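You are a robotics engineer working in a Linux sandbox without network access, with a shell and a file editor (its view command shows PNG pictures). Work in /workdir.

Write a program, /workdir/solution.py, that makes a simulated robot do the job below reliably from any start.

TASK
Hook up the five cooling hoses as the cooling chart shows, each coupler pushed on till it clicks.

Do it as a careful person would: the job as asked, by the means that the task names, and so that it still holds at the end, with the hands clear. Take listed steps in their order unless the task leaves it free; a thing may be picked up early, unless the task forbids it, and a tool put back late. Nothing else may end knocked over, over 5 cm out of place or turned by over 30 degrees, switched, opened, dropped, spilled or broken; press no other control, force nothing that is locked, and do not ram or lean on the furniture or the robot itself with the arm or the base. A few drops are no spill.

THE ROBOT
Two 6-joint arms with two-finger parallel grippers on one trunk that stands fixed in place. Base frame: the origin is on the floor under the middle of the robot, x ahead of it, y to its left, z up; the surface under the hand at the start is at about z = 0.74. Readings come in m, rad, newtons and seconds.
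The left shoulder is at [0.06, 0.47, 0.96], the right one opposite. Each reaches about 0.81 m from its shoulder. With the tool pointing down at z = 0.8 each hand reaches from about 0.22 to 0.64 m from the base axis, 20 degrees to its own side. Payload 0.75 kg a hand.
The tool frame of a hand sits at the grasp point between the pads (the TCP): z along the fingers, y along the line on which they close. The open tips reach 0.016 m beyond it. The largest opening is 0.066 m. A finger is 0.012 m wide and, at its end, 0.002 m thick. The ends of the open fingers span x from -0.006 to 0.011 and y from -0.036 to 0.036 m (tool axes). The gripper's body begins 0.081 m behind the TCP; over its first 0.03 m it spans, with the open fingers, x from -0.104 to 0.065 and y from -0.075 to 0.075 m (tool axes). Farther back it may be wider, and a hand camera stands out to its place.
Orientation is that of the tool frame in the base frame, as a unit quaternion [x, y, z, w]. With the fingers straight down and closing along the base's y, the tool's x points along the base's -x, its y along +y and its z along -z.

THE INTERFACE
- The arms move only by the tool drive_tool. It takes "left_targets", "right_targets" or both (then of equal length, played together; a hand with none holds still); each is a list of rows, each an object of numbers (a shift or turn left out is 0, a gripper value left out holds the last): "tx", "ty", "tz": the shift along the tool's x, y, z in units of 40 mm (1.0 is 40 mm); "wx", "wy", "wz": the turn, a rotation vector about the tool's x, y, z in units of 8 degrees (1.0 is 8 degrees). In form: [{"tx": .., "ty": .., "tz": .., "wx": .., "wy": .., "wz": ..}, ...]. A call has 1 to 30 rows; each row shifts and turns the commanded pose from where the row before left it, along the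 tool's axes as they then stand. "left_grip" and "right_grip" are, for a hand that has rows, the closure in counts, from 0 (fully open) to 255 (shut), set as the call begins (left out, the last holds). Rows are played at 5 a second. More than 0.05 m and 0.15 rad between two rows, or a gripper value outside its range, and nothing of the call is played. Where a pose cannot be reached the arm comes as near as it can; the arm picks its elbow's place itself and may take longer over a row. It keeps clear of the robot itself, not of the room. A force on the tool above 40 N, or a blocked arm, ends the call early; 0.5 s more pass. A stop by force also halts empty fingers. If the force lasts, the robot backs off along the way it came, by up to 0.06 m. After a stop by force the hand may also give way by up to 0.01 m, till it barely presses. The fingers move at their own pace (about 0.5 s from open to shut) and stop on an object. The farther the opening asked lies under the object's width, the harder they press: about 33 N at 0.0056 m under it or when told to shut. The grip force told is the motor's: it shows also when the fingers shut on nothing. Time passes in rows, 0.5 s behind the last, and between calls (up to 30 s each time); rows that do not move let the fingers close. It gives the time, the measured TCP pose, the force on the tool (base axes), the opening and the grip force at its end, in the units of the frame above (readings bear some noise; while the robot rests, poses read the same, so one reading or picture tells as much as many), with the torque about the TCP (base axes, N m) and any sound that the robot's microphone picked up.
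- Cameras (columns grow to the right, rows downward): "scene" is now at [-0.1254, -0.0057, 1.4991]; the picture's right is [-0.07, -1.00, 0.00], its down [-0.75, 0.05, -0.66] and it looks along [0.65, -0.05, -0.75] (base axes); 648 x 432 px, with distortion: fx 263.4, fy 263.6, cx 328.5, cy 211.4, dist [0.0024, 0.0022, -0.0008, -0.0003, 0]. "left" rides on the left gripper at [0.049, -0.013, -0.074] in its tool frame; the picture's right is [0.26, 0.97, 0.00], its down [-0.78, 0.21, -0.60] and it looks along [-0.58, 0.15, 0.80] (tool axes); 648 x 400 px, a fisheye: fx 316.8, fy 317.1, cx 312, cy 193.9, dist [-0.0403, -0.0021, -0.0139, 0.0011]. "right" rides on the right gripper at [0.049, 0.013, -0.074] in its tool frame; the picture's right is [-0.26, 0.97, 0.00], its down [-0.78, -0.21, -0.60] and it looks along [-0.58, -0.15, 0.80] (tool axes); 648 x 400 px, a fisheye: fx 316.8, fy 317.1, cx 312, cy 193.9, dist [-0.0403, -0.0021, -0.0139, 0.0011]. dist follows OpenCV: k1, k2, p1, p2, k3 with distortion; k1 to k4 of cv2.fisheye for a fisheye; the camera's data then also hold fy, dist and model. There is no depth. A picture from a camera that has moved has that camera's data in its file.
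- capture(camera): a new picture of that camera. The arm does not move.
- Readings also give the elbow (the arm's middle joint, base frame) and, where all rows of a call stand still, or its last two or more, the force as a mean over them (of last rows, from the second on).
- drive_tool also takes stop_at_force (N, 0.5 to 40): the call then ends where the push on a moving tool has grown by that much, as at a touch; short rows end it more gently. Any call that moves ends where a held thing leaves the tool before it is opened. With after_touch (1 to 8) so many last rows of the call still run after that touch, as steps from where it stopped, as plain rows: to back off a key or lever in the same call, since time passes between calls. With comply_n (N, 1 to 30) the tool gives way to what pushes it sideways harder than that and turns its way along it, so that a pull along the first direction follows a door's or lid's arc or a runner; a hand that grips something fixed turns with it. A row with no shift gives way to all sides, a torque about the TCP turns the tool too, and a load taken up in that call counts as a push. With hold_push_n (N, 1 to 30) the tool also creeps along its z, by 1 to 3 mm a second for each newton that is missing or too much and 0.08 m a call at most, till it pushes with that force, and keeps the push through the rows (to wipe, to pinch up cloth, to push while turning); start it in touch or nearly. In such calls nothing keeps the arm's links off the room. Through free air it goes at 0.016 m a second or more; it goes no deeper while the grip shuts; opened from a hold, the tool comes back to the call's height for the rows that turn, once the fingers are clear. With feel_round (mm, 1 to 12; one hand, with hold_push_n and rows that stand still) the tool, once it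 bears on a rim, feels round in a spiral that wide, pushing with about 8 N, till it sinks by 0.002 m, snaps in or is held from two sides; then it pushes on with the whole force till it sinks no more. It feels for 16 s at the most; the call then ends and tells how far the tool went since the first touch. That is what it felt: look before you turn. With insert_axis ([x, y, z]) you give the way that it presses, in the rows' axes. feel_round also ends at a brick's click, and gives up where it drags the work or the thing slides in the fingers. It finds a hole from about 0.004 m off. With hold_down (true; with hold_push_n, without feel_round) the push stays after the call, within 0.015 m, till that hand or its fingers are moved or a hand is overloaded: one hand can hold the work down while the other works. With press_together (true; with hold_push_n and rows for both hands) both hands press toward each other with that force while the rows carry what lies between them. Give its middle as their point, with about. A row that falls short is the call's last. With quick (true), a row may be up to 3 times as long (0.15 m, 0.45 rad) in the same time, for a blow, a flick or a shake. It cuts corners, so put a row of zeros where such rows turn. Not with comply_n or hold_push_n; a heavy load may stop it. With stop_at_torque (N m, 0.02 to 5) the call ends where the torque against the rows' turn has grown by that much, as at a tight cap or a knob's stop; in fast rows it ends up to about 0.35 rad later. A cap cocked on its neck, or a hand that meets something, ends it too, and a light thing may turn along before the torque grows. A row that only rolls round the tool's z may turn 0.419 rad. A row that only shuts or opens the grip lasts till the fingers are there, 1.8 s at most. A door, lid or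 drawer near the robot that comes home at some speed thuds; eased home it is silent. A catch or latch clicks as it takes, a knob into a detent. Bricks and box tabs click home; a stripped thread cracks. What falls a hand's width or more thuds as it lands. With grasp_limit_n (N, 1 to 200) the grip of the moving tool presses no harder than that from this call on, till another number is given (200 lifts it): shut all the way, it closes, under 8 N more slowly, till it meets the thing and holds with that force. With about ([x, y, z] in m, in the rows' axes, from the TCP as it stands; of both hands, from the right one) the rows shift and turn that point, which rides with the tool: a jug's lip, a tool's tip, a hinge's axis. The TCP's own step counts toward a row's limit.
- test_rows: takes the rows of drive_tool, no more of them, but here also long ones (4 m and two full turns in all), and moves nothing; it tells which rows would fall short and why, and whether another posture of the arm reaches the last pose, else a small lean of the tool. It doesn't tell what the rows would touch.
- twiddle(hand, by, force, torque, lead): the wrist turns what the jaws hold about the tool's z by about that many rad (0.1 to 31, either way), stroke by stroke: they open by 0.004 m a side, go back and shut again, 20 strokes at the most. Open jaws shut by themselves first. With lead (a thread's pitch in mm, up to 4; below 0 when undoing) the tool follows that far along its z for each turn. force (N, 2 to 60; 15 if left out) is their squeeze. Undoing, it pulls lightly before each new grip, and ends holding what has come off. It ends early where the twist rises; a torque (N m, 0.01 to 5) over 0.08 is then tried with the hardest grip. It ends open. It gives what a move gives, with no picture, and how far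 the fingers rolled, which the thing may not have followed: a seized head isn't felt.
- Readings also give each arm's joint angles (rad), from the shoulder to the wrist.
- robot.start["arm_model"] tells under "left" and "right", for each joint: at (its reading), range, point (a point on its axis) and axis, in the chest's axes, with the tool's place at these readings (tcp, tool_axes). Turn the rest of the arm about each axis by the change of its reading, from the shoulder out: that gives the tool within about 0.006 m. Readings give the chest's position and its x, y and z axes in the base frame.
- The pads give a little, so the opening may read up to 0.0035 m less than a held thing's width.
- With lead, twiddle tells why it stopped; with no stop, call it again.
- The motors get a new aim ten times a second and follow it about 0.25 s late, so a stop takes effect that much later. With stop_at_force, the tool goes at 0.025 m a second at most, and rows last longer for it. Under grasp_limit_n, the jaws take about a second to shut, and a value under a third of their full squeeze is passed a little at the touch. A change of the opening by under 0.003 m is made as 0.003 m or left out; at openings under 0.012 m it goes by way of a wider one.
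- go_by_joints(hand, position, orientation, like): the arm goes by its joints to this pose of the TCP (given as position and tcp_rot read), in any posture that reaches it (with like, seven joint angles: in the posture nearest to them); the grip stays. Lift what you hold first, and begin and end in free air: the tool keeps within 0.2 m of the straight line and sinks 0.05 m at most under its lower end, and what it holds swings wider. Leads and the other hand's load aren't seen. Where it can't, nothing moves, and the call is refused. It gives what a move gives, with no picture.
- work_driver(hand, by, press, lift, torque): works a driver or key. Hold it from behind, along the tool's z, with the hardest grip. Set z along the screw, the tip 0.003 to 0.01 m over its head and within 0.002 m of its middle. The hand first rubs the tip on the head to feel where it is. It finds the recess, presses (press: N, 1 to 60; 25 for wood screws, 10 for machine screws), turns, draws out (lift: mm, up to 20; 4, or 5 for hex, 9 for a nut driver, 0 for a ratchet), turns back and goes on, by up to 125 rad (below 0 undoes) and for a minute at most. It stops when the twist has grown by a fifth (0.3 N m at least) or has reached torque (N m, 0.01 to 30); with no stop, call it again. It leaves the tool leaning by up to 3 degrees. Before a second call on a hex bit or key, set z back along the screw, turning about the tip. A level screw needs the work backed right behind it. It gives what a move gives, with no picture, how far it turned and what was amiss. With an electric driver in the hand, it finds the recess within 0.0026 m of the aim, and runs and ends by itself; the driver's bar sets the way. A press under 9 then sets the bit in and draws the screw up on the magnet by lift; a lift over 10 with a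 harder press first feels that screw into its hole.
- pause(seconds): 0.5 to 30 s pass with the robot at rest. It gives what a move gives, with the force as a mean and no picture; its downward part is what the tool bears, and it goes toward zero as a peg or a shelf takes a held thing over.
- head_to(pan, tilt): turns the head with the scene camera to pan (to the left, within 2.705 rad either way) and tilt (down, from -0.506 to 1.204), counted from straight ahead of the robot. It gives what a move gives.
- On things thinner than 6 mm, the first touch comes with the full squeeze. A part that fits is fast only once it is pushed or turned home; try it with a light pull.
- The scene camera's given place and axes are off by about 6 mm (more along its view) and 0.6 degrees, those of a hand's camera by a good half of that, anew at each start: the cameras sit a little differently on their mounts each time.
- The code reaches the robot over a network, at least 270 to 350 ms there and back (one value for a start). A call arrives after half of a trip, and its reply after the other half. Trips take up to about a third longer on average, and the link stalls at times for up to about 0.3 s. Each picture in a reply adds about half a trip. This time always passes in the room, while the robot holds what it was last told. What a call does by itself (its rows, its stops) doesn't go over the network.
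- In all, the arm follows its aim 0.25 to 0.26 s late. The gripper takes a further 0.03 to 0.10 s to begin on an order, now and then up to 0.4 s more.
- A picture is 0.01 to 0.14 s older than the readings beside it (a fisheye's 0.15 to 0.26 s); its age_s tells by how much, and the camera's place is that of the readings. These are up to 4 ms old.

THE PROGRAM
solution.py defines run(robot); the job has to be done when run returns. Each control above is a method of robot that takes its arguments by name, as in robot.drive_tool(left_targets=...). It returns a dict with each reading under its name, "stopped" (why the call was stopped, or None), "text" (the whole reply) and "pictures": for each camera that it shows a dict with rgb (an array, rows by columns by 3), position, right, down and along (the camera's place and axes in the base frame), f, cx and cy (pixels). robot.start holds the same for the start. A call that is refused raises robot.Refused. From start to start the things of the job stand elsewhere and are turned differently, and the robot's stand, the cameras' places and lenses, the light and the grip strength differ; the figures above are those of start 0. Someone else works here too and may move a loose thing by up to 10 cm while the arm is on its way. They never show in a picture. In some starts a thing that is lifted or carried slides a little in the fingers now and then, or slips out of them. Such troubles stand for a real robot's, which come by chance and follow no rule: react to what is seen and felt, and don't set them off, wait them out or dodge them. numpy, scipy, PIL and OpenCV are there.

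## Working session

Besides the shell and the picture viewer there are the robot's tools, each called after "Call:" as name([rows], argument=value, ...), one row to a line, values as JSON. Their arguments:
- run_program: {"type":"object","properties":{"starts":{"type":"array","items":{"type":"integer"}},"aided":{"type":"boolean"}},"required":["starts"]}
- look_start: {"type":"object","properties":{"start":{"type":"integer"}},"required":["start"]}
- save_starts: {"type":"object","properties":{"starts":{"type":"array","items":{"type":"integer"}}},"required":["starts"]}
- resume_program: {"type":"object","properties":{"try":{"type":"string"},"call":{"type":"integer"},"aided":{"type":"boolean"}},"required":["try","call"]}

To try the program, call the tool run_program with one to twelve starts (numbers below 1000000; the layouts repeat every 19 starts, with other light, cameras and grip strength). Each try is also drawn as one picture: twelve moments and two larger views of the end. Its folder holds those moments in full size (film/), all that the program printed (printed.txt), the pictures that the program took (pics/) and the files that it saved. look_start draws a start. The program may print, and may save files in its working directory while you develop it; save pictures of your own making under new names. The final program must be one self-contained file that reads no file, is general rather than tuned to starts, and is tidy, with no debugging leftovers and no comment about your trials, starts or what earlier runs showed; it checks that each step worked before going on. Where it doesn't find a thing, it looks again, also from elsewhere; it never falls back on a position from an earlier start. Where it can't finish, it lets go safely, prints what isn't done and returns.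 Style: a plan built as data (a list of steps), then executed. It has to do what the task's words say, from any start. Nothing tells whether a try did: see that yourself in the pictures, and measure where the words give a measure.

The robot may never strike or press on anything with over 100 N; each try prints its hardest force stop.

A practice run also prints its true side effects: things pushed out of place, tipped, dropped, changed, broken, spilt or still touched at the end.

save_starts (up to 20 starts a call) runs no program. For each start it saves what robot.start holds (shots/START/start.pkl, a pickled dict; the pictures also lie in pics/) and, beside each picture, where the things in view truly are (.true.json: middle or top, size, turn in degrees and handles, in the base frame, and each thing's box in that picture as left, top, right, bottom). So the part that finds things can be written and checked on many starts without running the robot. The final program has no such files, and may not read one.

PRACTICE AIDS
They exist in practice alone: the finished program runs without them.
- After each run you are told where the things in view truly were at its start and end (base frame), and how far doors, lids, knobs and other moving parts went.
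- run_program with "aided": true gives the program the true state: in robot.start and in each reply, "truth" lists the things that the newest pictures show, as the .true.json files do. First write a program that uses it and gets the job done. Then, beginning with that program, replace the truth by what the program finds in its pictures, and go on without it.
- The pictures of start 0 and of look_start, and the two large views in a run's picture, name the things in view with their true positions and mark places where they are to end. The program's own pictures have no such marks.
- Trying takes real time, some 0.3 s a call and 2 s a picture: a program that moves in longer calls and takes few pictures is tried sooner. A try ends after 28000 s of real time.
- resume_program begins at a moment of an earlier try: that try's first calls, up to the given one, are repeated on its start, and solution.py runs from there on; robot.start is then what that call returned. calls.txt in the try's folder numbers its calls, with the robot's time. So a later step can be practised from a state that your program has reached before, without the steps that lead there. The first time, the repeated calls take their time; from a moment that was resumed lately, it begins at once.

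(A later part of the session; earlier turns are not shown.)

```bash
cd /workdir && ./build.sh && cat build.sh
```

```text
1578 solution.py
#!/bin/bash
cd /workdir
if [ "$1" = final ]; then cat src/[a-y]_*.py > solution.py; else cat src/[a-z]_*.py > solution.py; fi
python3 -c "import solution" && wc -l solution.py
```

Call:
run_program(starts=[1,2,3,4,7,9], aided=true)

```text
start 1: the program ran to its end; ended at 1628 s after 771 calls; force stops 0; side effects: none; picture: runs/022_start1/film.png
truly, at the start (base frame, m): blue hose middle [0.298, 0.319, 0.746]; blue hose coupler middle [0.393, 0.402, 0.75], turned -74.0 degrees; blue hose coupler middle [0.422, 0.298, 0.75], turned -74.0 degrees; blue hose middle [0.32, 0.047, 0.749]; blue hose coupler middle [0.435, 0.029, 0.75], turned -121.0 degrees; blue hose coupler middle [0.418, -0.015, 0.75], turned -99.0 degrees; black hose middle [0.343, -0.357, 0.746]; black hose coupler middle [0.461, -0.309, 0.75], turned -93.0 degrees; black hose coupler middle [0.454, -0.417, 0.75], turned -93.0 degrees; red hose middle [0.291, 0.137, 0.748]; red hose coupler middle [0.396, 0.215, 0.75], turned -73.0 degrees; red hose coupler middle [0.404, 0.121, 0.752], turned -68.0 degrees; red hose middle [0.295, -0.203, 0.746]; red hose coupler middle [0.392, -0.122, 0.75], turned -75.0 degrees; red hose coupler middle [0.419, -0.226, 0.75], turned -75.0 degrees
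truly, at the end (base frame, m): blue hose middle [0.302, 0.377, 0.746]; blue hose coupler middle [0.396, 0.466, 0.75], turned -71.0 degrees; blue hose coupler middle [0.429, 0.349, 0.75], turned -77.0 degrees; blue hose middle [0.375, 0.15, 0.772]; blue hose coupler middle [0.476, 0.275, 0.785], turned -88.0 degrees; blue hose coupler middle [0.475, 0.026, 0.785], turned -92.0 degrees; black hose middle [0.307, -0.364, 0.746]; black hose coupler middle [0.432, -0.346, 0.75], turned -107.0 degrees; black hose coupler middle [0.4, -0.446, 0.75], turned -105.0 degrees; red hose middle [0.376, -0.149, 0.773]; red hose coupler middle [0.476, -0.025, 0.786], turned -90.0 degrees; red hose coupler middle [0.475, -0.275, 0.785], turned -91.0 degrees; red hose middle [0.405, -0.407, 0.749]; red hose coupler middle [0.536, -0.384, 0.75], turned -100.0 degrees; red hose coupler middle [0.494, -0.492, 0.75], turned -107.0 degrees
4-D: the coupler doesn't go onto port 4
gave up: too many moves went wrong
taken 34AD

start 2: the program ran to its end; ended at 1405 s after 663 calls; force stops 1, the hardest at 40 N; side effects: none; picture: runs/022_start2/film.png
truly, at the start (base frame, m): blue hose middle [0.323, 0.318, 0.746]; blue hose coupler middle [0.449, 0.319, 0.75], turned -115.0 degrees; blue hose coupler middle [0.404, 0.221, 0.75], turned -115.0 degrees; blue hose middle [0.327, -0.02, 0.749]; blue hose coupler middle [0.446, -0.014, 0.75], turned -113.0 degrees; blue hose coupler middle [0.427, -0.09, 0.75], turned -102.0 degrees; black hose middle [0.337, -0.364, 0.746]; black hose coupler middle [0.458, -0.33, 0.75], turned -99.0 degrees; black hose coupler middle [0.44, -0.436, 0.75], turned -99.0 degrees; red hose middle [0.358, -0.006, 0.746];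 red hose coupler middle [0.466, 0.058, 0.75], turned -84.0 degrees; red hose coupler middle [0.477, -0.049, 0.75], turned -84.0 degrees; red hose middle [0.378, -0.179, 0.746]; red hose coupler middle [0.504, -0.173, 0.75], turned -113.0 degrees; red hose coupler middle [0.463, -0.272, 0.75], turned -113.0 degrees
truly, at the end (base frame, m): blue hose middle [0.425, 0.1, 0.775]; blue hose coupler middle [0.525, 0.225, 0.786], turned -89.0 degrees; blue hose coupler middle [0.526, -0.025, 0.786], turned -90.0 degrees; blue hose middle [0.381, 0.407, 0.746]; blue hose coupler middle [0.501, 0.466, 0.75], turned -86.0 degrees; blue hose coupler middle [0.488, 0.349, 0.75], turned -90.0 degrees; black hose middle [0.406, -0.52, 0.746]; black hose coupler middle [0.417, -0.403, 0.75], turned -28.0 degrees; black hose coupler middle [0.469, -0.424, 0.75], turned -8.0 degrees; red hose middle [0.442, -0.522, 0.755]; red hose coupler middle [0.525, -0.443, 0.753], turned -82.0 degrees; red hose coupler middle [0.579, -0.546, 0.75], turned -81.0 degrees; red hose middle [0.425, -0.2, 0.773]; red hose coupler middle [0.526, -0.075, 0.785], turned -89.0 degrees; red hose coupler middle [0.525, -0.325, 0.786], turned -91.0 degrees
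gave up: too many moves went wrong
taken 34AD

start 3: the program ran to its end; ended at 293 s after 137 calls; force stops 0; side effects: none; picture: runs/022_start3/film.png
truly, at the start (base frame, m): blue hose middle [0.273, 0.392, 0.746]; blue hose coupler middle [0.398, 0.378, 0.75], turned -122.0 degrees; blue hose coupler middle [0.341, 0.286, 0.75], turned -122.0 degrees; blue hose middle [0.329, -0.01, 0.746]; blue hose coupler middle [0.422, 0.06, 0.75], turned -85.0 degrees; blue hose coupler middle [0.461, -0.051, 0.75], turned -88.0 degrees; black hose middle [0.329, -0.363, 0.746]; black hose coupler middle [0.448, -0.32, 0.75], turned -95.0 degrees; black hose coupler middle [0.438, -0.427, 0.75], turned -95.0 degrees; red hose middle [0.259, 0.203, 0.746]; red hose coupler middle [0.385, 0.211, 0.75], turned -112.0 degrees; red hose coupler middle [0.345, 0.111, 0.75], turned -112.0 degrees; red hose middle [0.322, -0.013, 0.752]; red hose coupler middle [0.454, 0.002, 0.75], turned -107.0 degrees; red hose coupler middle [0.407, -0.1, 0.75], turned -107.0 degrees
truly, at the end (base frame, m): blue hose middle [0.306, 0.385, 0.746]; blue hose coupler middle [0.399, 0.48, 0.75], turned -67.0 degrees; blue hose coupler middle [0.432, 0.349, 0.75], turned -80.0 degrees; blue hose middle [0.329, 0.274, 0.759]; blue hose coupler middle [0.476, 0.275, 0.786], turned -90.0 degrees; blue hose coupler middle [0.379, 0.177, 0.75], turned -117.0 degrees; black hose middle [0.329, -0.363, 0.746]; black hose coupler middle [0.448, -0.32, 0.75], turned -95.0 degrees; black hose coupler middle [0.438, -0.427, 0.75], turned -95.0 degrees; red hose middle [0.4, 0.398, 0.754]; red hose coupler middle [0.485, 0.483, 0.75], turned -71.0 degrees; red hose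 coupler middle [0.533, 0.381, 0.752], turned -80.0 degrees; red hose middle [0.274, -0.223, 0.746]; red hose coupler middle [0.352, -0.134, 0.75], turned -71.0 degrees; red hose coupler middle [0.402, -0.216, 0.75], turned -64.0 degrees
py", line 1485, in run
    job.hook_up(entry)
    ~~~~~~~~~~~^^^^^^^
  File "solution.py", line 1466, in hook_up
    move = self.planner.next_move(entry)
  File "solution.py", line 1517, in g
    try: r = f(*a, **k)
             ~^^^^^^^^^
  File "solution.py", line 1250, in next_move
    return self.finish(hose, b if hose.ports == [a] else a)
           ~~~~~~~~~~~^^^^^^^^^^^^^^^^^^^^^^^^^^^^^^^^^^^^^
  File "solution.py", line 1165, in finish
    moves = [direct] * (hose.doubt < 0.2)
            ~~~~~~~~~^~~~~~~~~~~~~~~~~~~~
TypeError: can't multiply sequence by non-int of type 'numpy.bool'

start 4: the program ran to its end; ended at 1403 s after 797 calls; force stops 2, the hardest at 40 N; side effects: none; picture: runs/022_start4/film.png
truly, at the start (base frame, m): blue hose middle [0.307, 0.284, 0.746]; blue hose coupler middle [0.385, 0.384, 0.75], turned -63.0 degrees; blue hose coupler middle [0.434, 0.287, 0.75], turned -63.0 degrees; blue hose middle [0.293, -0.093, 0.749]; blue hose coupler middle [0.403, -0.033, 0.75], turned -86.0 degrees; blue hose coupler middle [0.411, -0.14, 0.75], turned -87.0 degrees; black hose middle [0.333, -0.358, 0.746]; black hose coupler middle [0.437, -0.287, 0.75], turned -81.0 degrees; black hose coupler middle [0.454, -0.393, 0.75], turned -81.0 degrees; red hose middle [0.304, 0.089, 0.746]; red hose coupler middle [0.389, 0.183, 0.75], turned -67.0 degrees; red hose coupler middle [0.431, 0.083, 0.75], turned -67.0 degrees; red hose middle [0.307, -0.165, 0.746]; red hose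 coupler middle [0.409, -0.09, 0.75], turned -79.0 degrees; red hose coupler middle [0.429, -0.196, 0.75], turned -79.0 degrees
truly, at the end (base frame, m): blue hose middle [0.362, 0.176, 0.769]; blue hose coupler middle [0.475, 0.225, 0.786], turned -90.0 degrees; blue hose coupler middle [0.475, 0.126, 0.785], turned -91.0 degrees; blue hose middle [0.376, 0.149, 0.763]; blue hose coupler middle [0.475, 0.274, 0.784], turned -87.0 degrees; blue hose coupler middle [0.475, 0.026, 0.785], turned -92.0 degrees; black hose middle [0.364, 0.0, 0.773]; black hose coupler middle [0.476, 0.075, 0.785], turned -90.0 degrees; black hose coupler middle [0.475, -0.075, 0.786], turned -89.0 degrees; red hose middle [0.376, -0.15, 0.767]; red hose coupler middle [0.476, -0.025, 0.785], turned -88.0 degrees; red hose coupler middle [0.476, -0.274, 0.785], turned -92.0 degrees; red hose middle [0.362, -0.177, 0.771]; red hose coupler middle [0.476, -0.125, 0.786], turned -88.0 degrees; red hose coupler middle [0.475, -0.225, 0.785], turned -90.0 degrees
A-3: the coupler doesn't go onto port A
A-3: the coupler doesn't go onto port A
2-5: the coupler doesn't go onto port 5
B-1: the coupler doesn't go onto port B
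B-1: the coupler doesn't go onto port 1
taken 123456ABCD

start 7: the program ran to its end; ended at 1345 s after 656 calls; force stops 0; side effects: none; picture: runs/022_start7/film.png
truly, at the start (base frame, m): blue hose middle [0.433, 0.334, 0.746]; blue hose coupler middle [0.559, 0.329, 0.75], turned -117.0 degrees; blue hose coupler middle [0.509, 0.233, 0.75], turned -117.0 degrees; blue hose middle [0.396, -0.18, 0.746]; blue hose coupler middle [0.513, -0.133, 0.75], turned -94.0 degrees; blue hose coupler middle [0.507, -0.241, 0.75], turned -94.0 degrees; black hose middle [0.328, -0.327, 0.746]; black hose coupler middle [0.433, -0.257, 0.75], turned -82.0 degrees; black hose coupler middle [0.449, -0.364, 0.75], turned -82.0 degrees; red hose middle [0.375, 0.0, 0.746]; red hose coupler middle [0.449, 0.102, 0.75], turned -61.0 degrees; red hose coupler middle [0.501, 0.007, 0.75], turned -61.0 degrees; red hose middle [0.286, -0.141, 0.749]; red hose coupler middle [0.398, -0.106, 0.75], turned -102.0 degrees; red hose coupler middle [0.4, -0.2, 0.751], turned -95.0 degrees
truly, at the end (base frame, m): blue hose middle [0.433, 0.334, 0.746]; blue hose coupler middle [0.559, 0.329, 0.75], turned -117.0 degrees; blue hose coupler middle [0.509, 0.233, 0.75], turned -117.0 degrees; blue hose middle [0.425, 0.05, 0.773]; blue hose coupler middle [0.525, 0.175, 0.786], turned -89.0 degrees; blue hose coupler middle [0.525, -0.075, 0.785], turned -91.0 degrees; black hose middle [0.445, -0.55, 0.746]; black hose coupler middle [0.557, -0.539, 0.75], turned -115.0 degrees; black hose coupler middle [0.55, -0.629, 0.75], turned -106.0 degrees; red hose middle [0.352, -0.476, 0.749]; red hose coupler middle [0.483, -0.458, 0.75], turned -104.0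 degrees; red hose coupler middle [0.44, -0.558, 0.751], turned -104.0 degrees; red hose middle [0.425, -0.25, 0.773]; red hose coupler middle [0.525, -0.125, 0.785], turned -89.0 degrees; red hose coupler middle [0.525, -0.375, 0.786], turned -91.0 degrees
2-5: the coupler slipped or caught on something
gave up: too many moves went wrong
taken 34AD

start 9: the program ran to its end; ended at 1646 s after 827 calls; force stops 3, the hardest at 40 N; side effects: none; picture: runs/022_start9/film.png
truly, at the start (base frame, m): blue hose middle [0.364, 0.36, 0.746]; blue hose coupler middle [0.488, 0.384, 0.75], turned -104.0 degrees; blue hose coupler middle [0.462, 0.28, 0.75], turned -104.0 degrees; blue hose middle [0.291, -0.135, 0.749]; blue hose coupler middle [0.409, -0.102, 0.75], turned -100.0 degrees; blue hose coupler middle [0.4, -0.201, 0.75], turned -98.0 degrees; black hose middle [0.306, -0.371, 0.746]; black hose coupler middle [0.431, -0.355, 0.75], turned -108.0 degrees; black hose coupler middle [0.398, -0.457, 0.75], turned -108.0 degrees; red hose middle [0.326, 0.106, 0.746]; red hose coupler middle [0.435, 0.17, 0.75], turned -85.0 degrees; red hose coupler middle [0.444, 0.062, 0.75], turned -85.0 degrees; red hose middle [0.274, -0.198, 0.746]; red hose coupler middle [0.392, -0.154, 0.75], turned -95.0 degrees; red hose coupler middle [0.383, -0.262, 0.75], turned -95.0 degrees
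truly, at the end (base frame, m): blue hose middle [0.364, 0.358, 0.746]; blue hose coupler middle [0.488, 0.384, 0.75], turned -103.0 degrees; blue hose coupler middle [0.462, 0.28, 0.75], turned -104.0 degrees; blue hose middle [0.376, 0.1, 0.77]; blue hose coupler middle [0.476, 0.225, 0.785], turned -89.0 degrees; blue hose coupler middle [0.475, -0.025, 0.785], turned -92.0 degrees; black hose middle [0.302, -0.51, 0.746]; black hose coupler middle [0.387, -0.42, 0.75], turned -71.0 degrees; black hose coupler middle [0.433, -0.526, 0.75], turned -74.0 degrees; red hose middle [0.375, -0.2, 0.773]; red hose coupler middle [0.475, -0.076, 0.785], turned -88.0 degrees; red hose coupler middle [0.475, -0.325, 0.786], turned -91.0 degrees; red hose middle [0.395, -0.481, 0.759]; red hose coupler middle [0.532, -0.463, 0.75], turned -101.0 degrees; red hose coupler middle [0.476, -0.563, 0.751], turned -104.0 degrees
A-3: the coupler slipped or caught on something
4-D: the coupler slipped or caught on something
4-D: the coupler doesn't go onto port D
2-5: the coupler slipped or caught on something
gave up: too many moves went wrong
taken 34AD
```

```bash
cd /workdir && for s in 1; do grep -E "survey|MOVE|TROUBLE|STOPPED|pushed|end," runs/022_start$s/dbg.txt | cut -c1-260; done
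```

```text
[21 37s p6] survey b[(432,16,-29),(416,-26,-7)] b[(390,392,14),(420,290,14)] r[(418,-236,14),(390,-130,14)] r[(394,206,14),(402,114,22)] k[(454,-430,-7),(460,-320,-7)]
[21 37s p6] MOVE A3 0.3 left pick:(420,290,14),10 lift: let_down:(407,447,24) put_down:(427,337,0)
[40 81s p9] survey b[(432,16,-29),(416,-26,-7)] b[(372,408,7),(422,338,22)] r[(418,-236,14),(390,-130,14)] r[(394,206,14),(402,114,22)] k[(460,-320,-7),(454,-430,-7)]
[40 81s p9] MOVE A3 0.3 left pick:(422,338,22),10 lift: let_down:(407,447,24) put_down:(427,337,0)
[59 124s p12] survey b[(432,16,-29),(416,-26,-7)] b[(428,342,14),(392,456,14)] r[(418,-236,14),(390,-130,14)] r[(394,206,14),(402,114,22)] k[(460,-320,-7),(454,-430,-7)]
[59 124s p12] MOVE A3 4.9 left pick:(402,114,22),10 lift: let_down:(507,477,24) put_down:(527,367,0)
[78 171s p15] survey b[(412,-6,-52),(454,28,-67)] b[(392,456,14),None] r[(390,-130,14),(418,-236,14)] r[(478,460,14),(526,368,7)] k[(460,-320,-7),(454,-430,-7)]
[78 171s p15] MOVE A3 0.4 left pick:(412,-6,-52),20 lift: let_down:(408,134,26) plug:3
[112 236s p19] pushed True
[116 242s p20] survey b['3',(386,138,22)] b[(394,458,22),None] r[(390,-130,14),(418,-236,14)] r[(478,460,14),(526,368,7)] k[(460,-320,-7),(454,-430,-7)]
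[116 242s p20] MOVE A3 0.1 left pick:(386,138,22),20 plug:A
[146 290s p24] pushed True
[150 296s p25] survey b['A','3'] b[(394,458,22),None] r[(418,-236,14),(390,-130,14)] r[(478,460,14),(526,368,7)] k[(460,-320,-7),(454,-430,-7)]
[150 296s p25] MOVE 4D 0.2 right pick:(460,-320,-7),10 lift: let_down:(410,-469,-23) put_down:(430,-359,0)
[169 340s p28] survey b['A','3'] b[(394,458,22),None] r[(418,-236,14),(390,-130,14)] r[(478,460,14),(526,368,7)] k[(376,-466,-22),(434,-366,-22)]
[169 340s p28] MOVE 4D 0.2 right pick:(434,-366,-22),10 lift: let_down:(410,-469,-23) put_down:(430,-359,0)
[188 382s p31] survey b['A','3'] b[(394,458,22),None] r[(418,-236,14),(390,-130,14)] r[(478,460,14),(526,368,7)] k[(392,-468,-14),(432,-364,-14)]
[188 382s p31] MOVE 4D 1.8 right pick:(390,-130,14),10 lift: let_down:(510,-497,-23) put_down:(530,-387,0)
[208 430s p34] survey b['A','3'] b[(392,456,22),None] r[(478,460,14),(526,368,7)] r[(538,-396,-7),(480,-490,0)] k[(432,-364,-14),(392,-466,-14)]
[208 430s p34] MOVE 4D 9.8 left pick:(478,460,14),10 lift: let_down:(409,-34,-23) put_down:(428,76,0)
[229 481s p37] survey b['A','3'] b[(426,340,14),(392,456,14)] r[(384,-16,-14),(432,78,-14)] r[(538,-396,-7),(480,-490,0)] k[(432,-364,-14),(392,-466,-14)]
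[229 481s p37] MOVE 4D 0.5 right pick:(384,-16,-14),20 lift: let_down:(384,-206,17) plug:D
[265 550s p41] pushed True
[269 556s p42] survey b['A','3'] b[(392,456,14),(426,340,14)] r['D',(422,-224,0)] r[(538,-396,-7),(480,-490,0)] k[(434,-364,-14),(392,-466,-14)]
[269 556s p42] MOVE 4D 0.0 right pick:(422,-224,0),40 plug:4
[291 588s p51] TROUBLE in plug the coupler doesn't go onto port 4
[298 600s p52] survey b['A','3'] b[(426,340,14),(392,456,14)] r['D',(408,-30,45)] r[(538,-396,-7),(480,-490,0)] k[(432,-364,-14),(392,-466,-14)]
[298 600s p52] MOVE 4D 1.6 right pick:(408,-30,45),20 plug:4
[328 650s p56] pushed True
[332 657s p57] survey b['A','3'] r['4','D'] b[(426,340,14),(392,456,14)] r[(538,-396,-7),(480,-490,0)] k[(432,-364,-14),(392,-466,-14)]
[332 657s p57] MOVE 25 2.0 right pick:(538,-396,-7),10 lift: let_down:(510,-497,-23) put_down:(530,-387,0)
[351 700s p60] survey b['A','3'] r['4','D'] b[(392,456,14),(426,340,14)] r[(478,-498,-7),(532,-396,-7)] k[(434,-364,-14),(392,-468,-14)]
[351 700s p60] MOVE 25 1.9 right pick:(532,-396,-7),10 lift: let_down:(510,-497,-23) put_down:(530,-387,0)
[371 743s p63] survey b['A','3'] r['4','D'] b[(392,456,14),(426,340,14)] r[(538,-394,-7),(490,-506,-14)] k[(396,-466,-14),(432,-366,-22)]
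[371 743s p63] MOVE 25 2.2 right pick:(538,-394,-7),10 lift: let_down:(510,-497,-23) put_down:(530,-387,0)
[391 788s p66] survey b['A','3'] r['4','D'] b[(392,456,14),(426,340,14)] r[(484,-502,-14),(534,-398,-7)] k[(396,-466,-14),(432,-366,-22)]
[391 788s p66] MOVE 25 2.2 right pick:(534,-398,-7),10 lift: let_down:(510,-497,-23) put_down:(530,-387,0)
[411 832s p69] survey b['A','3'] r['4','D'] b[(426,340,14),(392,456,14)] r[(488,-508,-14),(538,-398,-7)] k[(396,-464,-14),(432,-364,-14)]
[411 832s p69] MOVE 25 2.2 right pick:(538,-398,-7),10 lift: let_down:(510,-497,-23) put_down:(530,-387,0)
[431 876s p72] survey b['A','3'] r['4','D'] b[(392,456,14),(426,340,14)] r[(482,-494,-7),(534,-400,-7)] k[(396,-464,-14),(432,-366,-22)]
[431 876s p72] MOVE 25 2.2 right pick:(534,-400,-7),10 lift: let_down:(510,-497,-23) put_down:(530,-387,0)
[451 920s p75] survey b['A','3'] r['4','D'] b[(426,340,14),(392,456,14)] r[(536,-400,-14),(500,-516,-22)] k[(398,-462,-14),(432,-362,-14)]
[451 920s p75] MOVE 25 2.2 right pick:(536,-400,-14),10 lift: let_down:(510,-497,-23) put_down:(530,-387,0)
[471 964s p78] survey b['A','3'] r['4','D'] b[(426,340,14),(392,456,14)] r[(480,-492,-7),(536,-396,-7)] k[(398,-462,-14),(432,-364,-22)]
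[471 964s p78] MOVE 25 2.2 right pick:(536,-396,-7),10 lift: let_down:(510,-497,-23) put_down:(530,-387,0)
[491 1008s p81] survey b['A','3'] r['4','D'] b[(426,340,14),(392,456,14)] r[(538,-392,-7),(492,-508,-14)] k[(398,-462,-14),(432,-362,-14)]
[491 1008s p81] MOVE 25 2.2 right pick:(538,-392,-7),10 lift: let_down:(510,-497,-23) put_down:(530,-387,0)
[511 1052s p84] survey b['A','3'] r['4','D'] b[(426,340,14),(392,456,14)] r[(476,-490,-7),(536,-396,-7)] k[(398,-462,-14),(432,-364,-22)]
[511 1052s p84] MOVE 25 2.2 right pick:(536,-396,-7),10 lift: let_down:(510,-497,-23) put_down:(530,-387,0)
[531 1096s p87] survey b['A','3'] r['4','D'] b[(426,340,14),(392,458,22)] r[(506,-522,-22),(538,-398,-14)] k[(398,-460,-14),(432,-362,-14)]
[531 1096s p87] MOVE 25 2.2 right pick:(538,-398,-14),10 lift: let_down:(510,-497,-23) put_down:(530,-387,0)
[551 1141s p90] survey b['A','3'] r['4','D'] b[(426,340,14),(392,456,14)] r[(536,-394,-7),(486,-500,-14)] k[(398,-462,-14),(432,-364,-22)]
[551 1141s p90] MOVE 25 2.2 right pick:(536,-394,-7),10 lift: let_down:(510,-497,-23) put_down:(530,-387,0)
[571 1185s p93] survey b['A','3'] r['4','D'] b[(426,340,14),(392,456,14)] r[(536,-404,-14),(490,-510,-22)] k[(398,-462,-14),(432,-364,-22)]
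[571 1185s p93] MOVE 25 2.2 right pick:(536,-404,-14),10 lift: let_down:(510,-497,-23) put_down:(530,-387,0)
[591 1229s p96] survey b['A','3'] r['4','D'] b[(392,456,14),(426,340,14)] r[(482,-492,-7),(536,-394,-7)] k[(398,-462,-14),(432,-364,-22)]
[591 1229s p96] MOVE 25 2.2 right pick:(536,-394,-7),10 lift: let_down:(510,-497,-23) put_down:(530,-387,0)
[611 1272s p99] survey b['A','3'] r['4','D'] b[(392,456,14),(426,340,14)] r[(486,-506,-14),(536,-394,-7)] k[(398,-462,-14),(432,-364,-22)]
[611 1272s p99] MOVE 25 2.2 right pick:(536,-394,-7),10 lift: let_down:(510,-497,-23) put_down:(530,-387,0)
[631 1317s p102] survey b['A','3'] r['4','D'] b[(426,340,14),(392,456,14)] r[(476,-490,-7),(534,-392,-7)] k[(398,-462,-14),(432,-362,-22)]
[631 1317s p102] MOVE 25 2.2 right pick:(534,-392,-7),10 lift: let_down:(510,-497,-23) put_down:(530,-387,0)
[651 1361s p105] survey b['A','3'] r['4','D'] b[(426,340,14),(392,456,14)] r[(536,-392,-7),(492,-510,-22)] k[(398,-462,-14),(432,-360,-14)]
[651 1361s p105] MOVE 25 2.2 right pick:(536,-392,-7),10 lift: let_down:(510,-497,-23) put_down:(530,-387,0)
[671 1406s p108] survey b['A','3'] r['4','D'] b[(426,340,14),(392,456,14)] r[(482,-492,-7),(534,-398,-14)] k[(398,-462,-14),(432,-362,-22)]
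[671 1406s p108] MOVE 25 2.2 right pick:(534,-398,-14),10 lift: let_down:(510,-497,-23) put_down:(530,-387,0)
[691 1451s p111] survey b['A','3'] r['4','D'] b[(426,340,14),(392,456,14)] r[(492,-512,-22),(538,-404,-14)] k[(398,-462,-14),(432,-360,-14)]
[691 1451s p111] MOVE 25 2.2 right pick:(538,-404,-14),10 lift: let_down:(510,-497,-23) put_down:(530,-387,0)
[711 1495s p114] survey b['A','3'] r['4','D'] b[(426,340,14),(392,456,14)] r[(488,-500,-14),(538,-400,-14)] k[(400,-462,-14),(432,-362,-22)]
[711 1495s p114] MOVE 25 2.2 right pick:(538,-400,-14),10 lift: let_down:(510,-497,-23) put_down:(530,-387,0)
[731 1539s p117] survey b['A','3'] r['4','D'] b[(426,340,14),(392,456,14)] r[(480,-494,-14),(536,-402,-14)] k[(400,-460,-14),(432,-362,-22)]
[731 1539s p117] MOVE 25 2.2 right pick:(536,-402,-14),10 lift: let_down:(510,-497,-23) put_down:(530,-387,0)
[751 1583s p120] survey b['A','3'] r['4','D'] b[(426,340,14),(392,456,14)] r[(534,-402,-14),(494,-510,-22)] k[(400,-460,-14),(432,-362,-22)]
[751 1583s p120] MOVE 25 2.2 right pick:(534,-402,-14),10 lift: let_down:(510,-497,-23) put_down:(530,-387,0)
[771 1627s p123] end, cpu 108
```

View /workdir/runs/022_start4/film.png

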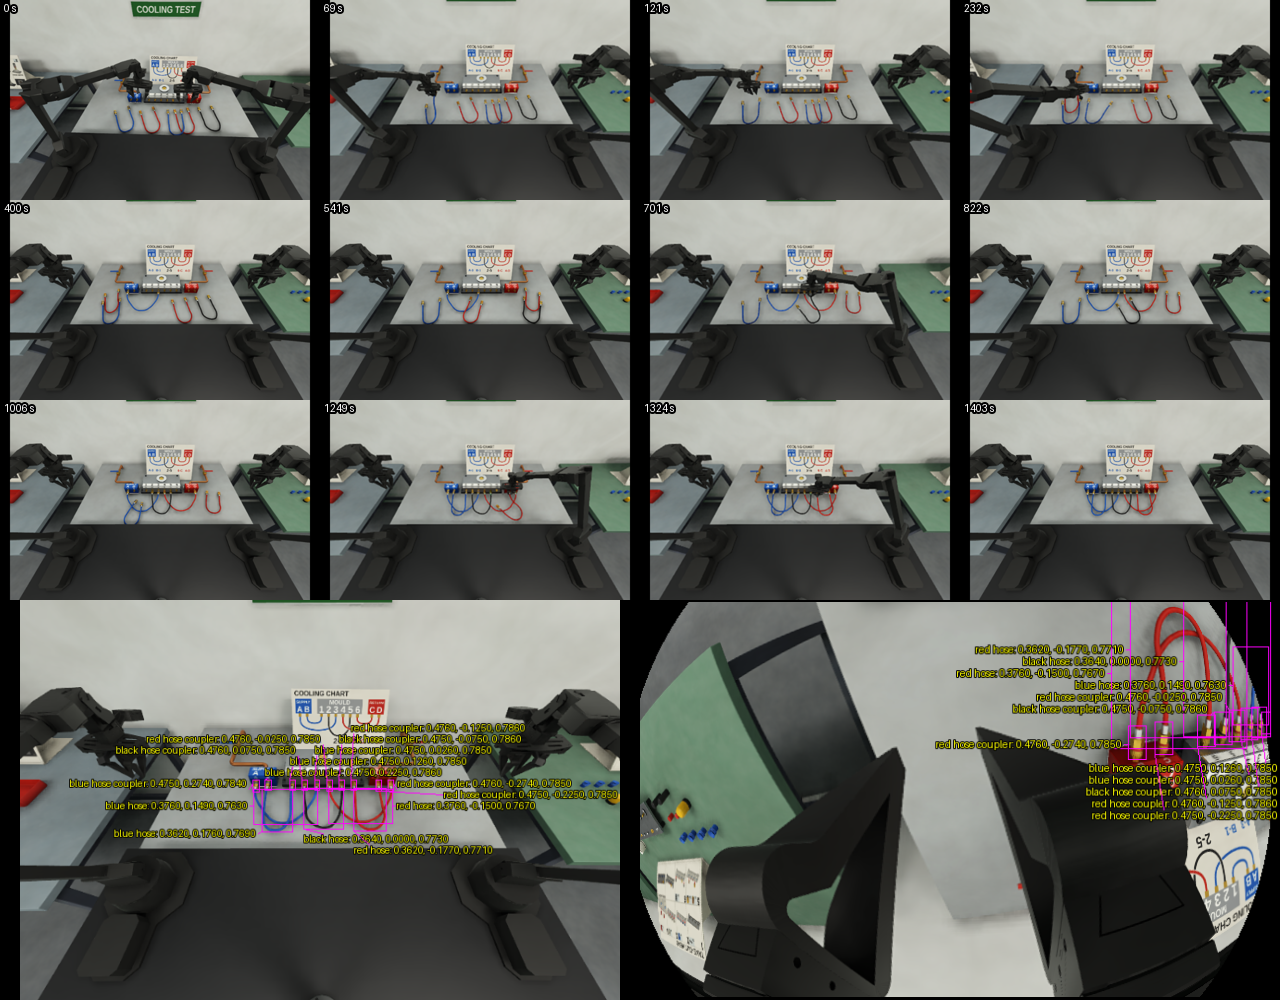

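```bash
cd /workdir && for s in 4; do grep -E "survey|MOVE|TROUBLE|STOPPED|pushed|end," runs/022_start$s/dbg.txt | cut -c1-200; done; for s in 2 7 9; do echo START $s; grep -E "survey|MOVE|TROUBLE|STOPPED|pushed|end," runs/022_start$s/dbg.txt | cut -c1-200 | head -36; done
```

```text
[21 36s p6] survey b[(394,394,29),(442,298,29)] b[(420,-134,0),(412,-24,7)] r[(438,-188,7),(416,-80,14)] r[(398,192,22),(438,92,22)] k[(464,-386,7),(446,-280,7)]
[21 36s p6] MOVE A3 0.4 left pick:(442,298,29),10 lift: let_down:(421,465,24) put_down:(441,356,0)
[41 80s p9] survey b[(376,428,7),(436,352,14)] b[(420,-134,0),(412,-24,7)] r[(398,192,22),(440,92,22)] r[(438,-188,7),(416,-80,14)] k[(464,-386,7),(446,-280,7)]
[41 80s p9] MOVE A3 0.4 left pick:(436,352,14),10 lift: let_down:(421,465,24) put_down:(441,356,0)
[61 124s p12] survey b[(404,474,14),(436,350,7)] b[(420,-134,0),(412,-24,7)] r[(438,-188,7),(416,-80,14)] r[(398,192,22),(440,92,22)] k[(464,-386,7),(446,-280,7)]
[61 124s p12] MOVE A3 3.2 left pick:(440,92,22),10 lift: let_down:(521,495,24) put_down:(541,385,0)
[81 173s p15] survey b[(404,474,14),(434,350,14)] b[(420,-134,0),(412,-24,7)] r[(484,482,14),(534,380,7)] r[(438,-188,7),(418,-84,7)] k[(464,-386,7),(446,-280,7)]
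[81 173s p15] MOVE A3 1.6 left pick:(412,-24,7),40 lift: let_down:(422,82,-43) plug:A
[108 222s p24] TROUBLE in plug the coupler doesn't go onto port A
[115 234s p25] survey b[(428,274,0),(398,94,-29)] b[(404,472,14),(434,350,14)] r[(484,482,14),(534,380,7)] r[(438,-188,7),(418,-82,7)] k[(464,-386,7),(446,-280,7)]
[115 234s p25] MOVE A3 2.0 left pick:(398,94,-29),10 lift: let_down:(422,152,26) plug:3
[149 298s p29] pushed True
[153 304s p30] survey b['3',(404,154,22)] b[(402,472,14),(434,350,14)] r[(484,482,14),(534,380,7)] r[(438,-188,7),(418,-82,7)] k[(464,-386,7),(446,-280,7)]
[153 304s p30] MOVE A3 1.6 left pick:(404,154,22),40 plug:A
[175 335s p39] TROUBLE in plug the coupler doesn't go onto port A
[182 347s p40] survey b['3',(426,282,45)] b[(404,472,14),(434,350,14)] r[(484,482,14),(534,380,7)] r[(438,-188,7),(418,-82,7)] k[(464,-386,7),(446,-280,7)]
[182 347s p40] MOVE A3 3.1 left pick:(426,282,45),10 plug:A
[211 394s p44] pushed True
[215 400s p45] survey b['A','3'] b[(402,474,14),(434,350,14)] r[(484,482,14),(534,380,7)] r[(438,-188,7),(418,-82,7)] k[(464,-386,7),(446,-280,7)]
[215 400s p45] MOVE 4D 0.2 right pick:(446,-280,7),10 lift: let_down:(425,-451,-23) put_down:(444,-340,0)
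[234 443s p48] survey b['A','3'] b[(404,472,14),(434,350,14)] r[(484,482,14),(534,380,7)] r[(438,-188,7),(418,-82,7)] k[(400,-464,-22),(448,-348,-14)]
[234 443s p48] MOVE 4D 1.8 right pick:(418,-82,7),20 lift: let_down:(525,-479,-23) put_down:(545,-369,0)
[253 490s p51] survey b['A','3'] b[(402,474,14),(434,350,14)] r[(484,482,14),(534,380,7)] r[(498,-484,-22),(550,-378,-7)] k[(448,-344,-14),(400,-462,-14)]
[253 490s p51] MOVE 4D 12.6 left pick:(484,482,14),10 lift: let_down:(423,-16,-23) put_down:(442,95,0)
[274 540s p54] survey b['A','3'] b[(404,478,22),(436,348,7)] r[(498,-484,-22),(548,-378,-7)] r[(404,6,-14),(446,96,-14)] k[(448,-344,-14),(400,-462,-14)]
[274 540s p54] MOVE 4D 0.8 right pick:(404,6,-14),20 lift: let_down:(399,-188,17) plug:D
[308 606s p58] pushed True
[312 612s p59] survey b['A','3'] b[(404,478,22),(436,346,7)] r['D',(390,-168,22)]0.08 r[(498,-484,-22),(548,-378,-7)]0.08 k[(448,-344,-14),(400,-462,-14)]
[312 612s p59] MOVE 4D 0.4 right pick:(390,-168,22),10 plug:4
[341 659s p63] pushed True
[345 665s p64] survey b['A','3'] r['4','D'] b[(404,478,22),(436,346,7)] r[(498,-484,-22),(550,-378,-7)] k[(448,-344,-14),(400,-462,-14)]
[345 665s p64] MOVE 25 14.4 right pick:(400,-462,-14),0 lift: let_down:(398,12,17) plug:5
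[375 726s p68] pushed False
[390 746s p69] pushed False
[405 766s p70] pushed False
[422 791s p72] pushed False
[437 811s p73] pushed False
[437 811s p73] TROUBLE in plug the coupler doesn't go onto port 5
[444 822s p74] survey b['A','3'] r['4','D'] b[(404,478,22),(436,348,7)] r[(500,-480,-14),(512,-380,-14)] k[(378,40,29),(442,-66,22)]
[444 822s p74] MOVE 25 7.5 left pick:(378,40,29),20 lift: let_down:(398,2,-17) plug:2
[478 885s p78] pushed True
[482 891s p79] survey b['A','3'] r['4','D'] b[(404,478,22),(436,348,7)] r[(512,-380,-14),(500,-480,-14)] k['2',(368,-22,-37)]
[482 891s p79] MOVE 25 1.7 right pick:(368,-22,-37),10 plug:5
[512 940s p83] pushed True
[516 946s p84] survey b['A','3'] k['2','5'] r['4','D'] b[(404,478,22),(436,348,7)] r[(500,-480,-14),(512,-380,-14)]
[516 946s p84] MOVE B1 0.9 left pick:(404,478,22),0 lift: let_down:(422,152,-17) plug:B
[543 994s p93] TROUBLE in plug the coupler doesn't go onto port B
[550 1005s p94] survey b['A','3'] k['2','5'] r['4','D'] b[(390,166,0),(416,216,-29)] r[(512,-380,-14),(500,-480,-14)]
[550 1005s p94] MOVE B1 3.8 left pick:(390,166,0),30 lift: let_down:(422,212,17) plug:1
[576 1049s p103] TROUBLE in plug the coupler doesn't go onto port 1
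[583 1061s p104] survey b['A','3'] k['2','5'] r['4','D'] b[(422,136,0),(402,226,0)] r[(512,-380,-14),(498,-480,-14)]
[583 1061s p104] MOVE B1 6.0 left pick:(422,136,0),30 lift: let_down:(422,212,17) plug:1
[621 1127s p110] pushed True
[625 1133s p111] survey b['A','3'] k['2','5'] r['4','D'] b['1',(396,232,14)] r[(500,-480,-14),(514,-380,-14)]
[625 1133s p111] MOVE B1 7.5 left pick:(396,232,14),20 plug:B
[654 1179s p115] pushed True
[658 1185s p116] survey b['A','3'] b['B','1'] k['2','5'] r['4','D'] r[(514,-380,-14),(500,-480,-14)]
[658 1185s p116] MOVE 6C 0.6 right pick:(500,-480,-14),10 lift: let_down:(423,-138,17) plug:C
[693 1250s p120] pushed True
[697 1256s p121] survey b['A','3'] b['B','1'] k['2','5'] r['4','D'] r['C',(366,-122,29)]
[697 1256s p121] MOVE 6C 6.1 right pick:(366,-122,29),10 plug:6
[723 1298s p125] STOPPED stopped in row 3 (right hand): the force on the tool passed its limit at 40 N (the readings are from after the stop); the commanded pose is now the measured one
[727 1304s p125] pushed False
[750 1336s p126] pushed False
[769 1362s p127] STOPPED stopped in row 3 (right hand): the force on the tool passed its limit at 40 N (the readings are from after the stop); the commanded pose is now the measured one
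[773 1368s p127] pushed False
[793 1395s p128] pushed True
[797 1402s p129] end, cpu 80
START 2
[21 35s p6] survey b[(472,331,-22),(426,231,-22)] b[(466,-5,-22),(448,-81,-14)] r[(524,-163,-22),(482,-263,-22)] r[(488,71,7),(496,-37,7)] k[(456,-421,-7),(476,-319,-14)]
[21 35s p6] MOVE A3 0.2 left pick:(472,331,-22),10 lift: let_down:(486,316,-24) put_down:(508,426,0)
[41 78s p9] survey b[(456,333,-14),(512,427,-14)] b[(466,-5,-22),(448,-81,-14)] r[(524,-163,-22),(482,-263,-22)] r[(488,71,7),(496,-37,7)] k[(456,-421,-7),(476,-317,-7)]
[41 78s p9] MOVE A3 2.3 left pick:(466,-5,-22),20 lift: let_down:(587,344,-24) put_down:(608,453,0)
[61 128s p12] survey b[(458,333,-14),(512,427,-14)] b[(560,357,-14),(614,455,-14)] r[(524,-163,-22),(482,-263,-22)] r[(498,-37,0),(488,71,7)] k[(456,-421,-7),(476,-317,-7)]
[61 128s p12] MOVE A3 0.6 right pick:(498,-37,0),20 lift: let_down:(576,-422,23) put_down:(595,-533,0)
[81 178s p15] survey b[(458,333,-14),(512,427,-14)] b[(560,357,-14),(614,455,-14)] r[(588,-523,14),(540,-395,37)] r[(524,-163,-22),(482,-263,-22)] k[(456,-421,-7),(476,-317,-7)]
[81 178s p15] MOVE A3 4.2 left pick:(512,427,-14),10 lift: let_down:(484,117,-26) plug:A
[116 244s p19] pushed True
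[120 250s p20] survey b['A',(472,125,-22)] b[(528,481,7),(514,361,0)] r[(588,-523,14),(540,-395,37)] r[(524,-163,-22),(482,-263,-22)] k[(456,-421,-7),(476,-317,-7)]
[120 250s p20] MOVE A3 2.6 left pick:(472,125,-22),20 plug:3
[145 292s p24] STOPPED stopped in row 3 (left hand): the force on the tool passed its limit at 40 N (the readings are from after the stop); the commanded pose is now the measured one
[149 298s p24] pushed True
[153 304s p25] survey b['A','3'] b[(528,481,7),(514,361,0)] r[(588,-523,14),(540,-395,37)] r[(524,-163,-22),(482,-263,-22)] k[(456,-421,-7),(476,-317,-7)]
[153 304s p25] MOVE 4D 3.1 right pick:(456,-421,-7),10 lift: let_down:(447,-392,23) put_down:(465,-502,0)
[173 346s p28] survey b['A','3'] b[(514,361,0),(528,481,7)] r[(534,-399,22),(586,-523,14)] r[(524,-163,-22),(482,-263,-22)] k[(426,-391,14),(466,-497,7)]
[173 346s p28] MOVE 4D 0.1 right pick:(524,-163,-22),30 lift: let_down:(480,-183,-26) plug:4
[206 407s p32] pushed True
[210 412s p33] survey b['A','3'] b[(514,361,0),(528,481,7)] r['4',(456,-185,-22)] r[(534,-399,22),(586,-523,14)] k[(426,-391,14),(466,-497,7)]
[210 412s p33] MOVE 4D 0.1 right pick:(456,-185,-22),20 plug:D
[241 462s p37] pushed True
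[245 468s p38] survey b['A','3'] r['4','D'] b[(514,361,0),(528,481,7)] r[(534,-399,29),(586,-523,14)] k[(426,-391,14),(466,-497,7)]
[245 468s p38] MOVE 25 2.1 right pick:(586,-523,14),20 lift: let_down:(576,-422,23) put_down:(595,-533,0)
[264 510s p41] survey b['A','3'] r['4','D'] b[(528,481,7),(514,361,0)] r[(594,-529,7),(556,-405,29)] k[(428,-387,59),None]
[264 510s p41] MOVE 25 2.0 right pick:(594,-529,7),20 lift: let_down:(576,-422,23) put_down:(595,-533,0)
[283 552s p44] survey b['A','3'] r['4','D'] b[(528,481,7),(514,361,0)] r[(592,-529,7),(544,-427,14)] k[(428,-387,59),None]
[283 552s p44] MOVE 25 2.1 right pick:(592,-529,7),20 lift: let_down:(576,-422,23) put_down:(595,-533,0)
[302 595s p47] survey b['A','3'] r['4','D'] b[(528,481,7),(514,361,0)] r[(592,-529,7),(536,-435,7)] k[(428,-387,59),(478,-409,75)]
[302 595s p47] MOVE 25 2.0 right pick:(592,-529,7),20 lift: let_down:(576,-422,23) put_down:(595,-533,0)
[321 638s p50] survey b['A','3'] r['4','D'] b[(514,361,0),(528,481,7)] r[(592,-531,7),(548,-419,14)] k[(428,-387,59),None]
[321 638s p50] MOVE 25 2.0 right pick:(592,-531,7),20 lift: let_down:(576,-422,23) put_down:(595,-533,0)
[340 680s p53] survey b['A','3'] r['4','D'] b[(528,481,7),(514,361,0)] r[(592,-529,7),(538,-435,7)] k[(428,-387,59),None]
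[340 680s p53] MOVE 25 2.0 right pick:(592,-529,7),20 lift: let_down:(576,-422,23) put_down:(595,-533,0)
[359 723s p56] survey b['A','3'] r['4','D'] b[(514,361,0),(528,481,7)] r[(590,-531,7),(546,-423,14)] k[(428,-387,59),None]
[359 723s p56] MOVE 25 2.0 right pick:(590,-531,7),20 lift: let_down:(576,-422,23) put_down:(595,-533,0)
[378 766s p59] survey b['A','3'] r['4','D'] b[(514,361,0),(528,481,7)] r[(592,-529,7),(540,-435,7)] k[(428,-387,59),(478,-409,75)]
START 7
[21 37s p6] survey b[(504,228,-29),(554,324,-22)] b[(502,-244,-7),(508,-136,-7)] r[(498,6,22),(446,104,29)] r[(396,-202,-7),(392,-110,-14)] k[(442,-364,7),(426,-258,7)]
[21 37s p6] MOVE A3 0.4 right pick:(396,-202,-7),10 lift: let_down:(455,-456,23) put_down:(475,-566,0)
[40 83s p9] survey b[(504,228,-29),(554,324,-22)] b[(502,-244,-7),(508,-136,-7)] r[(476,-568,14),(432,-474,14)] r[(496,8,29),(446,104,29)] k[(442,-364,7),(426,-258,7)]
[40 83s p9] MOVE A3 2.7 right pick:(496,8,29),20 lift: let_down:(555,-485,23) put_down:(574,-595,0)
[60 134s p12] survey b[(504,228,-29),(554,324,-22)] b[(502,-244,-7),(508,-136,-7)] r[(432,-474,14),(476,-566,14)] r[(530,-500,14),(572,-598,14)] k[(442,-364,7),(426,-258,7)]
[60 134s p12] MOVE A3 1.1 right pick:(502,-244,-7),30 lift: let_down:(431,4,17) plug:3
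[94 198s p16] pushed True
[98 204s p17] survey b['3',(428,24,29)] b[(504,228,-29),(554,324,-22)] r[(434,-476,7),(476,-566,14)] r[(530,-500,14),(572,-598,14)] k[(426,-258,7),(442,-364,7)]
[98 204s p17] MOVE A3 1.2 left pick:(428,24,29),20 plug:A
[128 252s p21] pushed True
[132 258s p22] survey b['A','3'] b[(504,228,-29),(554,324,-22)] r[(432,-474,14),(476,-568,14)] r[(530,-500,14),(572,-598,14)] k[(442,-364,7),(426,-258,7)]
[132 258s p22] MOVE 4D 5.6 right pick:(442,-364,7),10 lift: let_down:(555,-543,23) put_down:(574,-653,0)
[151 303s p25] survey b['A','3'] b[(504,228,-29),(554,324,-22)] r[(434,-476,7),(476,-570,14)] r[(528,-500,14),(572,-598,14)] k[(528,-552,0),(572,-652,7)]
[151 303s p25] MOVE 4D 2.8 right pick:(434,-476,7),10 lift: let_down:(455,-247,-26) plug:4
[186 368s p29] pushed True
[190 374s p30] survey b['A','3'] b[(504,228,-29),(554,324,-22)] r['4',(408,-250,-37)] r[(536,-496,14),(568,-596,14)] k[(528,-544,0),(540,-636,7)]
[190 374s p30] MOVE 4D 0.1 right pick:(408,-250,-37),20 plug:D
[220 423s p34] pushed True
[224 428s p35] survey b['A','3'] r['4','D'] b[(504,228,-29),(554,324,-22)] r[(536,-496,14),(568,-596,14)] k[(528,-542,0),(540,-636,7)]
[224 428s p35] MOVE 25 4.7 right pick:(568,-596,14),10 lift: let_down:(425,-484,23) put_down:(444,-595,0)
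[243 471s p38] survey b['A','3'] r['4','D'] b[(504,228,-29),(554,324,-22)] r[(412,-476,14),(446,-596,7)] k[(546,-634,-14),(550,-544,-22)]
[243 471s p38] MOVE 25 4.2 right pick:(412,-476,14),10 lift: let_down:(455,-560,-24) put_down:(475,-450,0)
[263 513s p41] survey b['A','3'] r['4','D'] b[(504,228,-29),(554,324,-22)] r[(424,-544,-7),(476,-452,-14)] k[(544,-630,-7),(550,-544,-22)]
[263 513s p41] MOVE 25 3.0 right pick:(476,-452,-14),10 lift: let_down:(455,-560,-24) put_down:(475,-450,0)
[283 555s p44] survey b['A','3'] r['4','D'] b[(504,228,-29),(554,324,-22)] r[(426,-560,-14),(476,-454,-14)] k[(544,-630,-7),(550,-544,-22)]
[283 555s p44] MOVE 25 2.9 right pick:(476,-454,-14),10 lift: let_down:(455,-560,-24) put_down:(475,-450,0)
[303 597s p47] survey b['A','3'] r['4','D'] b[(504,228,-29),(554,324,-22)] r[(422,-558,-14),(476,-454,-14)] k[(544,-630,-7),(550,-544,-22)]
[303 597s p47] MOVE 25 2.6 right pick:(476,-454,-14),10 lift: let_down:(455,-560,-24) put_down:(475,-450,0)
[323 640s p50] survey b['A','3'] r['4','D'] b[(504,228,-29),(554,324,-22)] r[(426,-560,-14),(474,-458,-14)] k[(544,-632,-14),(550,-542,-22)]
[323 640s p50] MOVE 25 2.6 right pick:(474,-458,-14),10 lift: let_down:(455,-560,-24) put_down:(475,-450,0)
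[343 682s p53] survey b['A','3'] r['4','D'] b[(504,228,-29),(554,324,-22)] r[(426,-558,-14),(474,-458,-14)] k[(544,-632,-14),(550,-542,-22)]
[343 682s p53] MOVE 25 2.4 right pick:(474,-458,-14),10 lift: let_down:(455,-560,-24) put_down:(475,-450,0)
[363 724s p56] survey b['A','3'] r['4','D'] b[(504,228,-29),(554,324,-22)] r[(424,-558,-14),(474,-460,-14)] k[(544,-632,-14),(550,-542,-22)]
[363 724s p56] MOVE 25 2.4 right pick:(474,-460,-14),10 lift: let_down:(455,-560,-24) put_down:(475,-450,0)
[383 766s p59] survey b['A','3'] r['4','D'] b[(504,228,-29),(554,324,-22)] r[(422,-556,-14),(474,-458,-14)] k[(544,-632,-14),(550,-542,-22)]
[383 766s p59] MOVE 25 2.4 right pick:(474,-458,-14),10 lift: let_down:(455,-560,-24) put_down:(475,-450,0)
START 9
[21 36s p6] survey b[(504,374,-14),(476,270,-14)] b[(420,-110,-14),(410,-208,-7)] r[(448,164,7),(458,56,7)] r[(402,-162,-7),(392,-270,-7)] k[(404,-466,-22),(440,-362,-14)]
[21 36s p6] MOVE A3 5.8 left pick:(458,56,7),10 lift: let_down:(427,459,23) put_down:(446,349,0)
[40 82s p9] survey b[(502,374,-14),(476,270,-14)] b[(420,-110,-14),(410,-208,-7)] r[(400,436,14),(456,354,14)] r[(402,-162,-7),(392,-268,-7)] k[(404,-466,-22),(440,-364,-22)]
[40 82s p9] MOVE A3 1.5 right pick:(410,-208,-7),30 lift: let_down:(398,48,16) plug:3
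[48 98s p11] STOPPED stopped in row 5 (right hand): the held thing left the tool; the commanded pose is now the measured one
[48 98s p11] TROUBLE in move the coupler slipped or caught on something
[48 98s p11] TROUBLE in pick the coupler slipped or caught on something
[53 105s p12] survey b[(504,374,-14),(476,270,-14)] b[(420,-110,-14),(404,-210,-7)] r[(400,436,14),(456,354,14)] r[(402,-162,-7),(392,-268,-7)] k[(404,-466,-22),(440,-364,-22)]
[53 105s p12] MOVE A3 2.5 right pick:(404,-210,-7),20 lift: let_down:(398,48,16) plug:3
[88 170s p16] pushed True
[92 177s p17] survey b['3',(412,66,22)] b[(502,372,-14),(476,270,-14)] r[(400,436,14),(456,354,14)] r[(402,-162,-7),(392,-268,-7)] k[(440,-364,-22),(404,-466,-22)]
[92 177s p17] MOVE A3 0.0 left pick:(412,66,22),30 plug:A
[121 224s p21] pushed True
[125 229s p22] survey b['A','3'] b[(502,374,-14),(476,270,-14)] r[(400,436,14),(458,354,14)] r[(402,-162,-7),(392,-268,-7)] k[(404,-466,-22),(440,-362,-14)]
[125 229s p22] MOVE 4D 0.2 right pick:(440,-362,-14),10 lift: let_down:(417,-515,-24) put_down:(438,-405,0)
[145 272s p25] survey b['A','3'] b[(502,372,-14),(476,270,-14)] r[(400,436,14),(456,354,14)] r[(402,-162,-7),(392,-268,-7)] k[(442,-412,-14),(380,-506,-22)]
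[145 272s p25] MOVE 4D 0.2 right pick:(442,-412,-14),10 lift: let_down:(417,-515,-24) put_down:(438,-405,0)
[153 287s p27] STOPPED stopped in row 6 (right hand): the held thing left the tool; the commanded pose is now the measured one
[153 287s p27] TROUBLE in move the coupler slipped or caught on something
[153 287s p27] TROUBLE in pick the coupler slipped or caught on something
[158 293s p28] survey b['A','3'] b[(502,374,-14),(476,270,-14)] r[(400,436,14),(458,354,14)] r[(402,-162,-7),(392,-268,-7)] k[(430,-412,-22),(382,-506,-22)]
[158 293s p28] MOVE 4D 0.5 right pick:(382,-506,-22),0 lift: let_down:(418,-411,23) put_down:(437,-521,0)
[178 335s p31] survey b['A','3'] b[(502,374,-14),(476,270,-14)] r[(400,436,14),(456,354,14)] r[(392,-268,-7),(402,-162,-7)] k[(392,-428,14),(440,-526,14)]
[178 335s p31] MOVE 4D 2.1 right pick:(392,-268,-7),10 lift: let_down:(518,-441,23) put_down:(537,-551,0)
[198 381s p34] survey b['A','3'] b[(504,374,-14),(476,270,-14)] r[(400,436,14),(458,354,14)] r[(488,-460,14),(536,-562,14)] k[(394,-428,14),(440,-526,14)]
[198 381s p34] MOVE 4D 10.7 left pick:(458,354,14),40 lift: let_down:(424,140,23) put_down:(443,30,0)
[217 428s p37] survey b['A','3'] b[(502,374,-14),(476,270,-14)] r[(404,152,7),(446,30,0)] r[(488,-460,14),(536,-562,14)] k[(394,-428,14),(440,-528,14)]
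[217 428s p37] MOVE 4D 2.9 right pick:(446,30,0),40 lift: let_down:(421,-132,42) plug:D
[244 477s p46] TROUBLE in plug the coupler doesn't go onto port D
[251 489s p47] survey b['A','3'] b[(502,374,-14),(476,270,-14)] r[(364,-176,29),(410,-338,0)] r[(488,-460,14),(536,-562,14)] k[(394,-428,14),(440,-528,14)]
[251 489s p47] MOVE 4D 1.8 right pick:(364,-176,29),10 lift: let_down:(420,-202,-26) plug:4
[283 548s p51] STOPPED stopped in row 3 (right hand): the force on the tool passed its limit at 40 N (the readings are from after the stop); the commanded pose is now the measured one
[288 555s p51] pushed False
[308 584s p52] pushed True
[312 589s p53] survey b['A','3'] b[(502,374,-14),(476,270,-14)] r['4',(406,-204,-22)] r[(488,-460,14),(536,-562,14)] k[(394,-428,14),(440,-528,14)]
[312 589s p53] MOVE 4D 2.6 right pick:(406,-204,-22),10 plug:D
```

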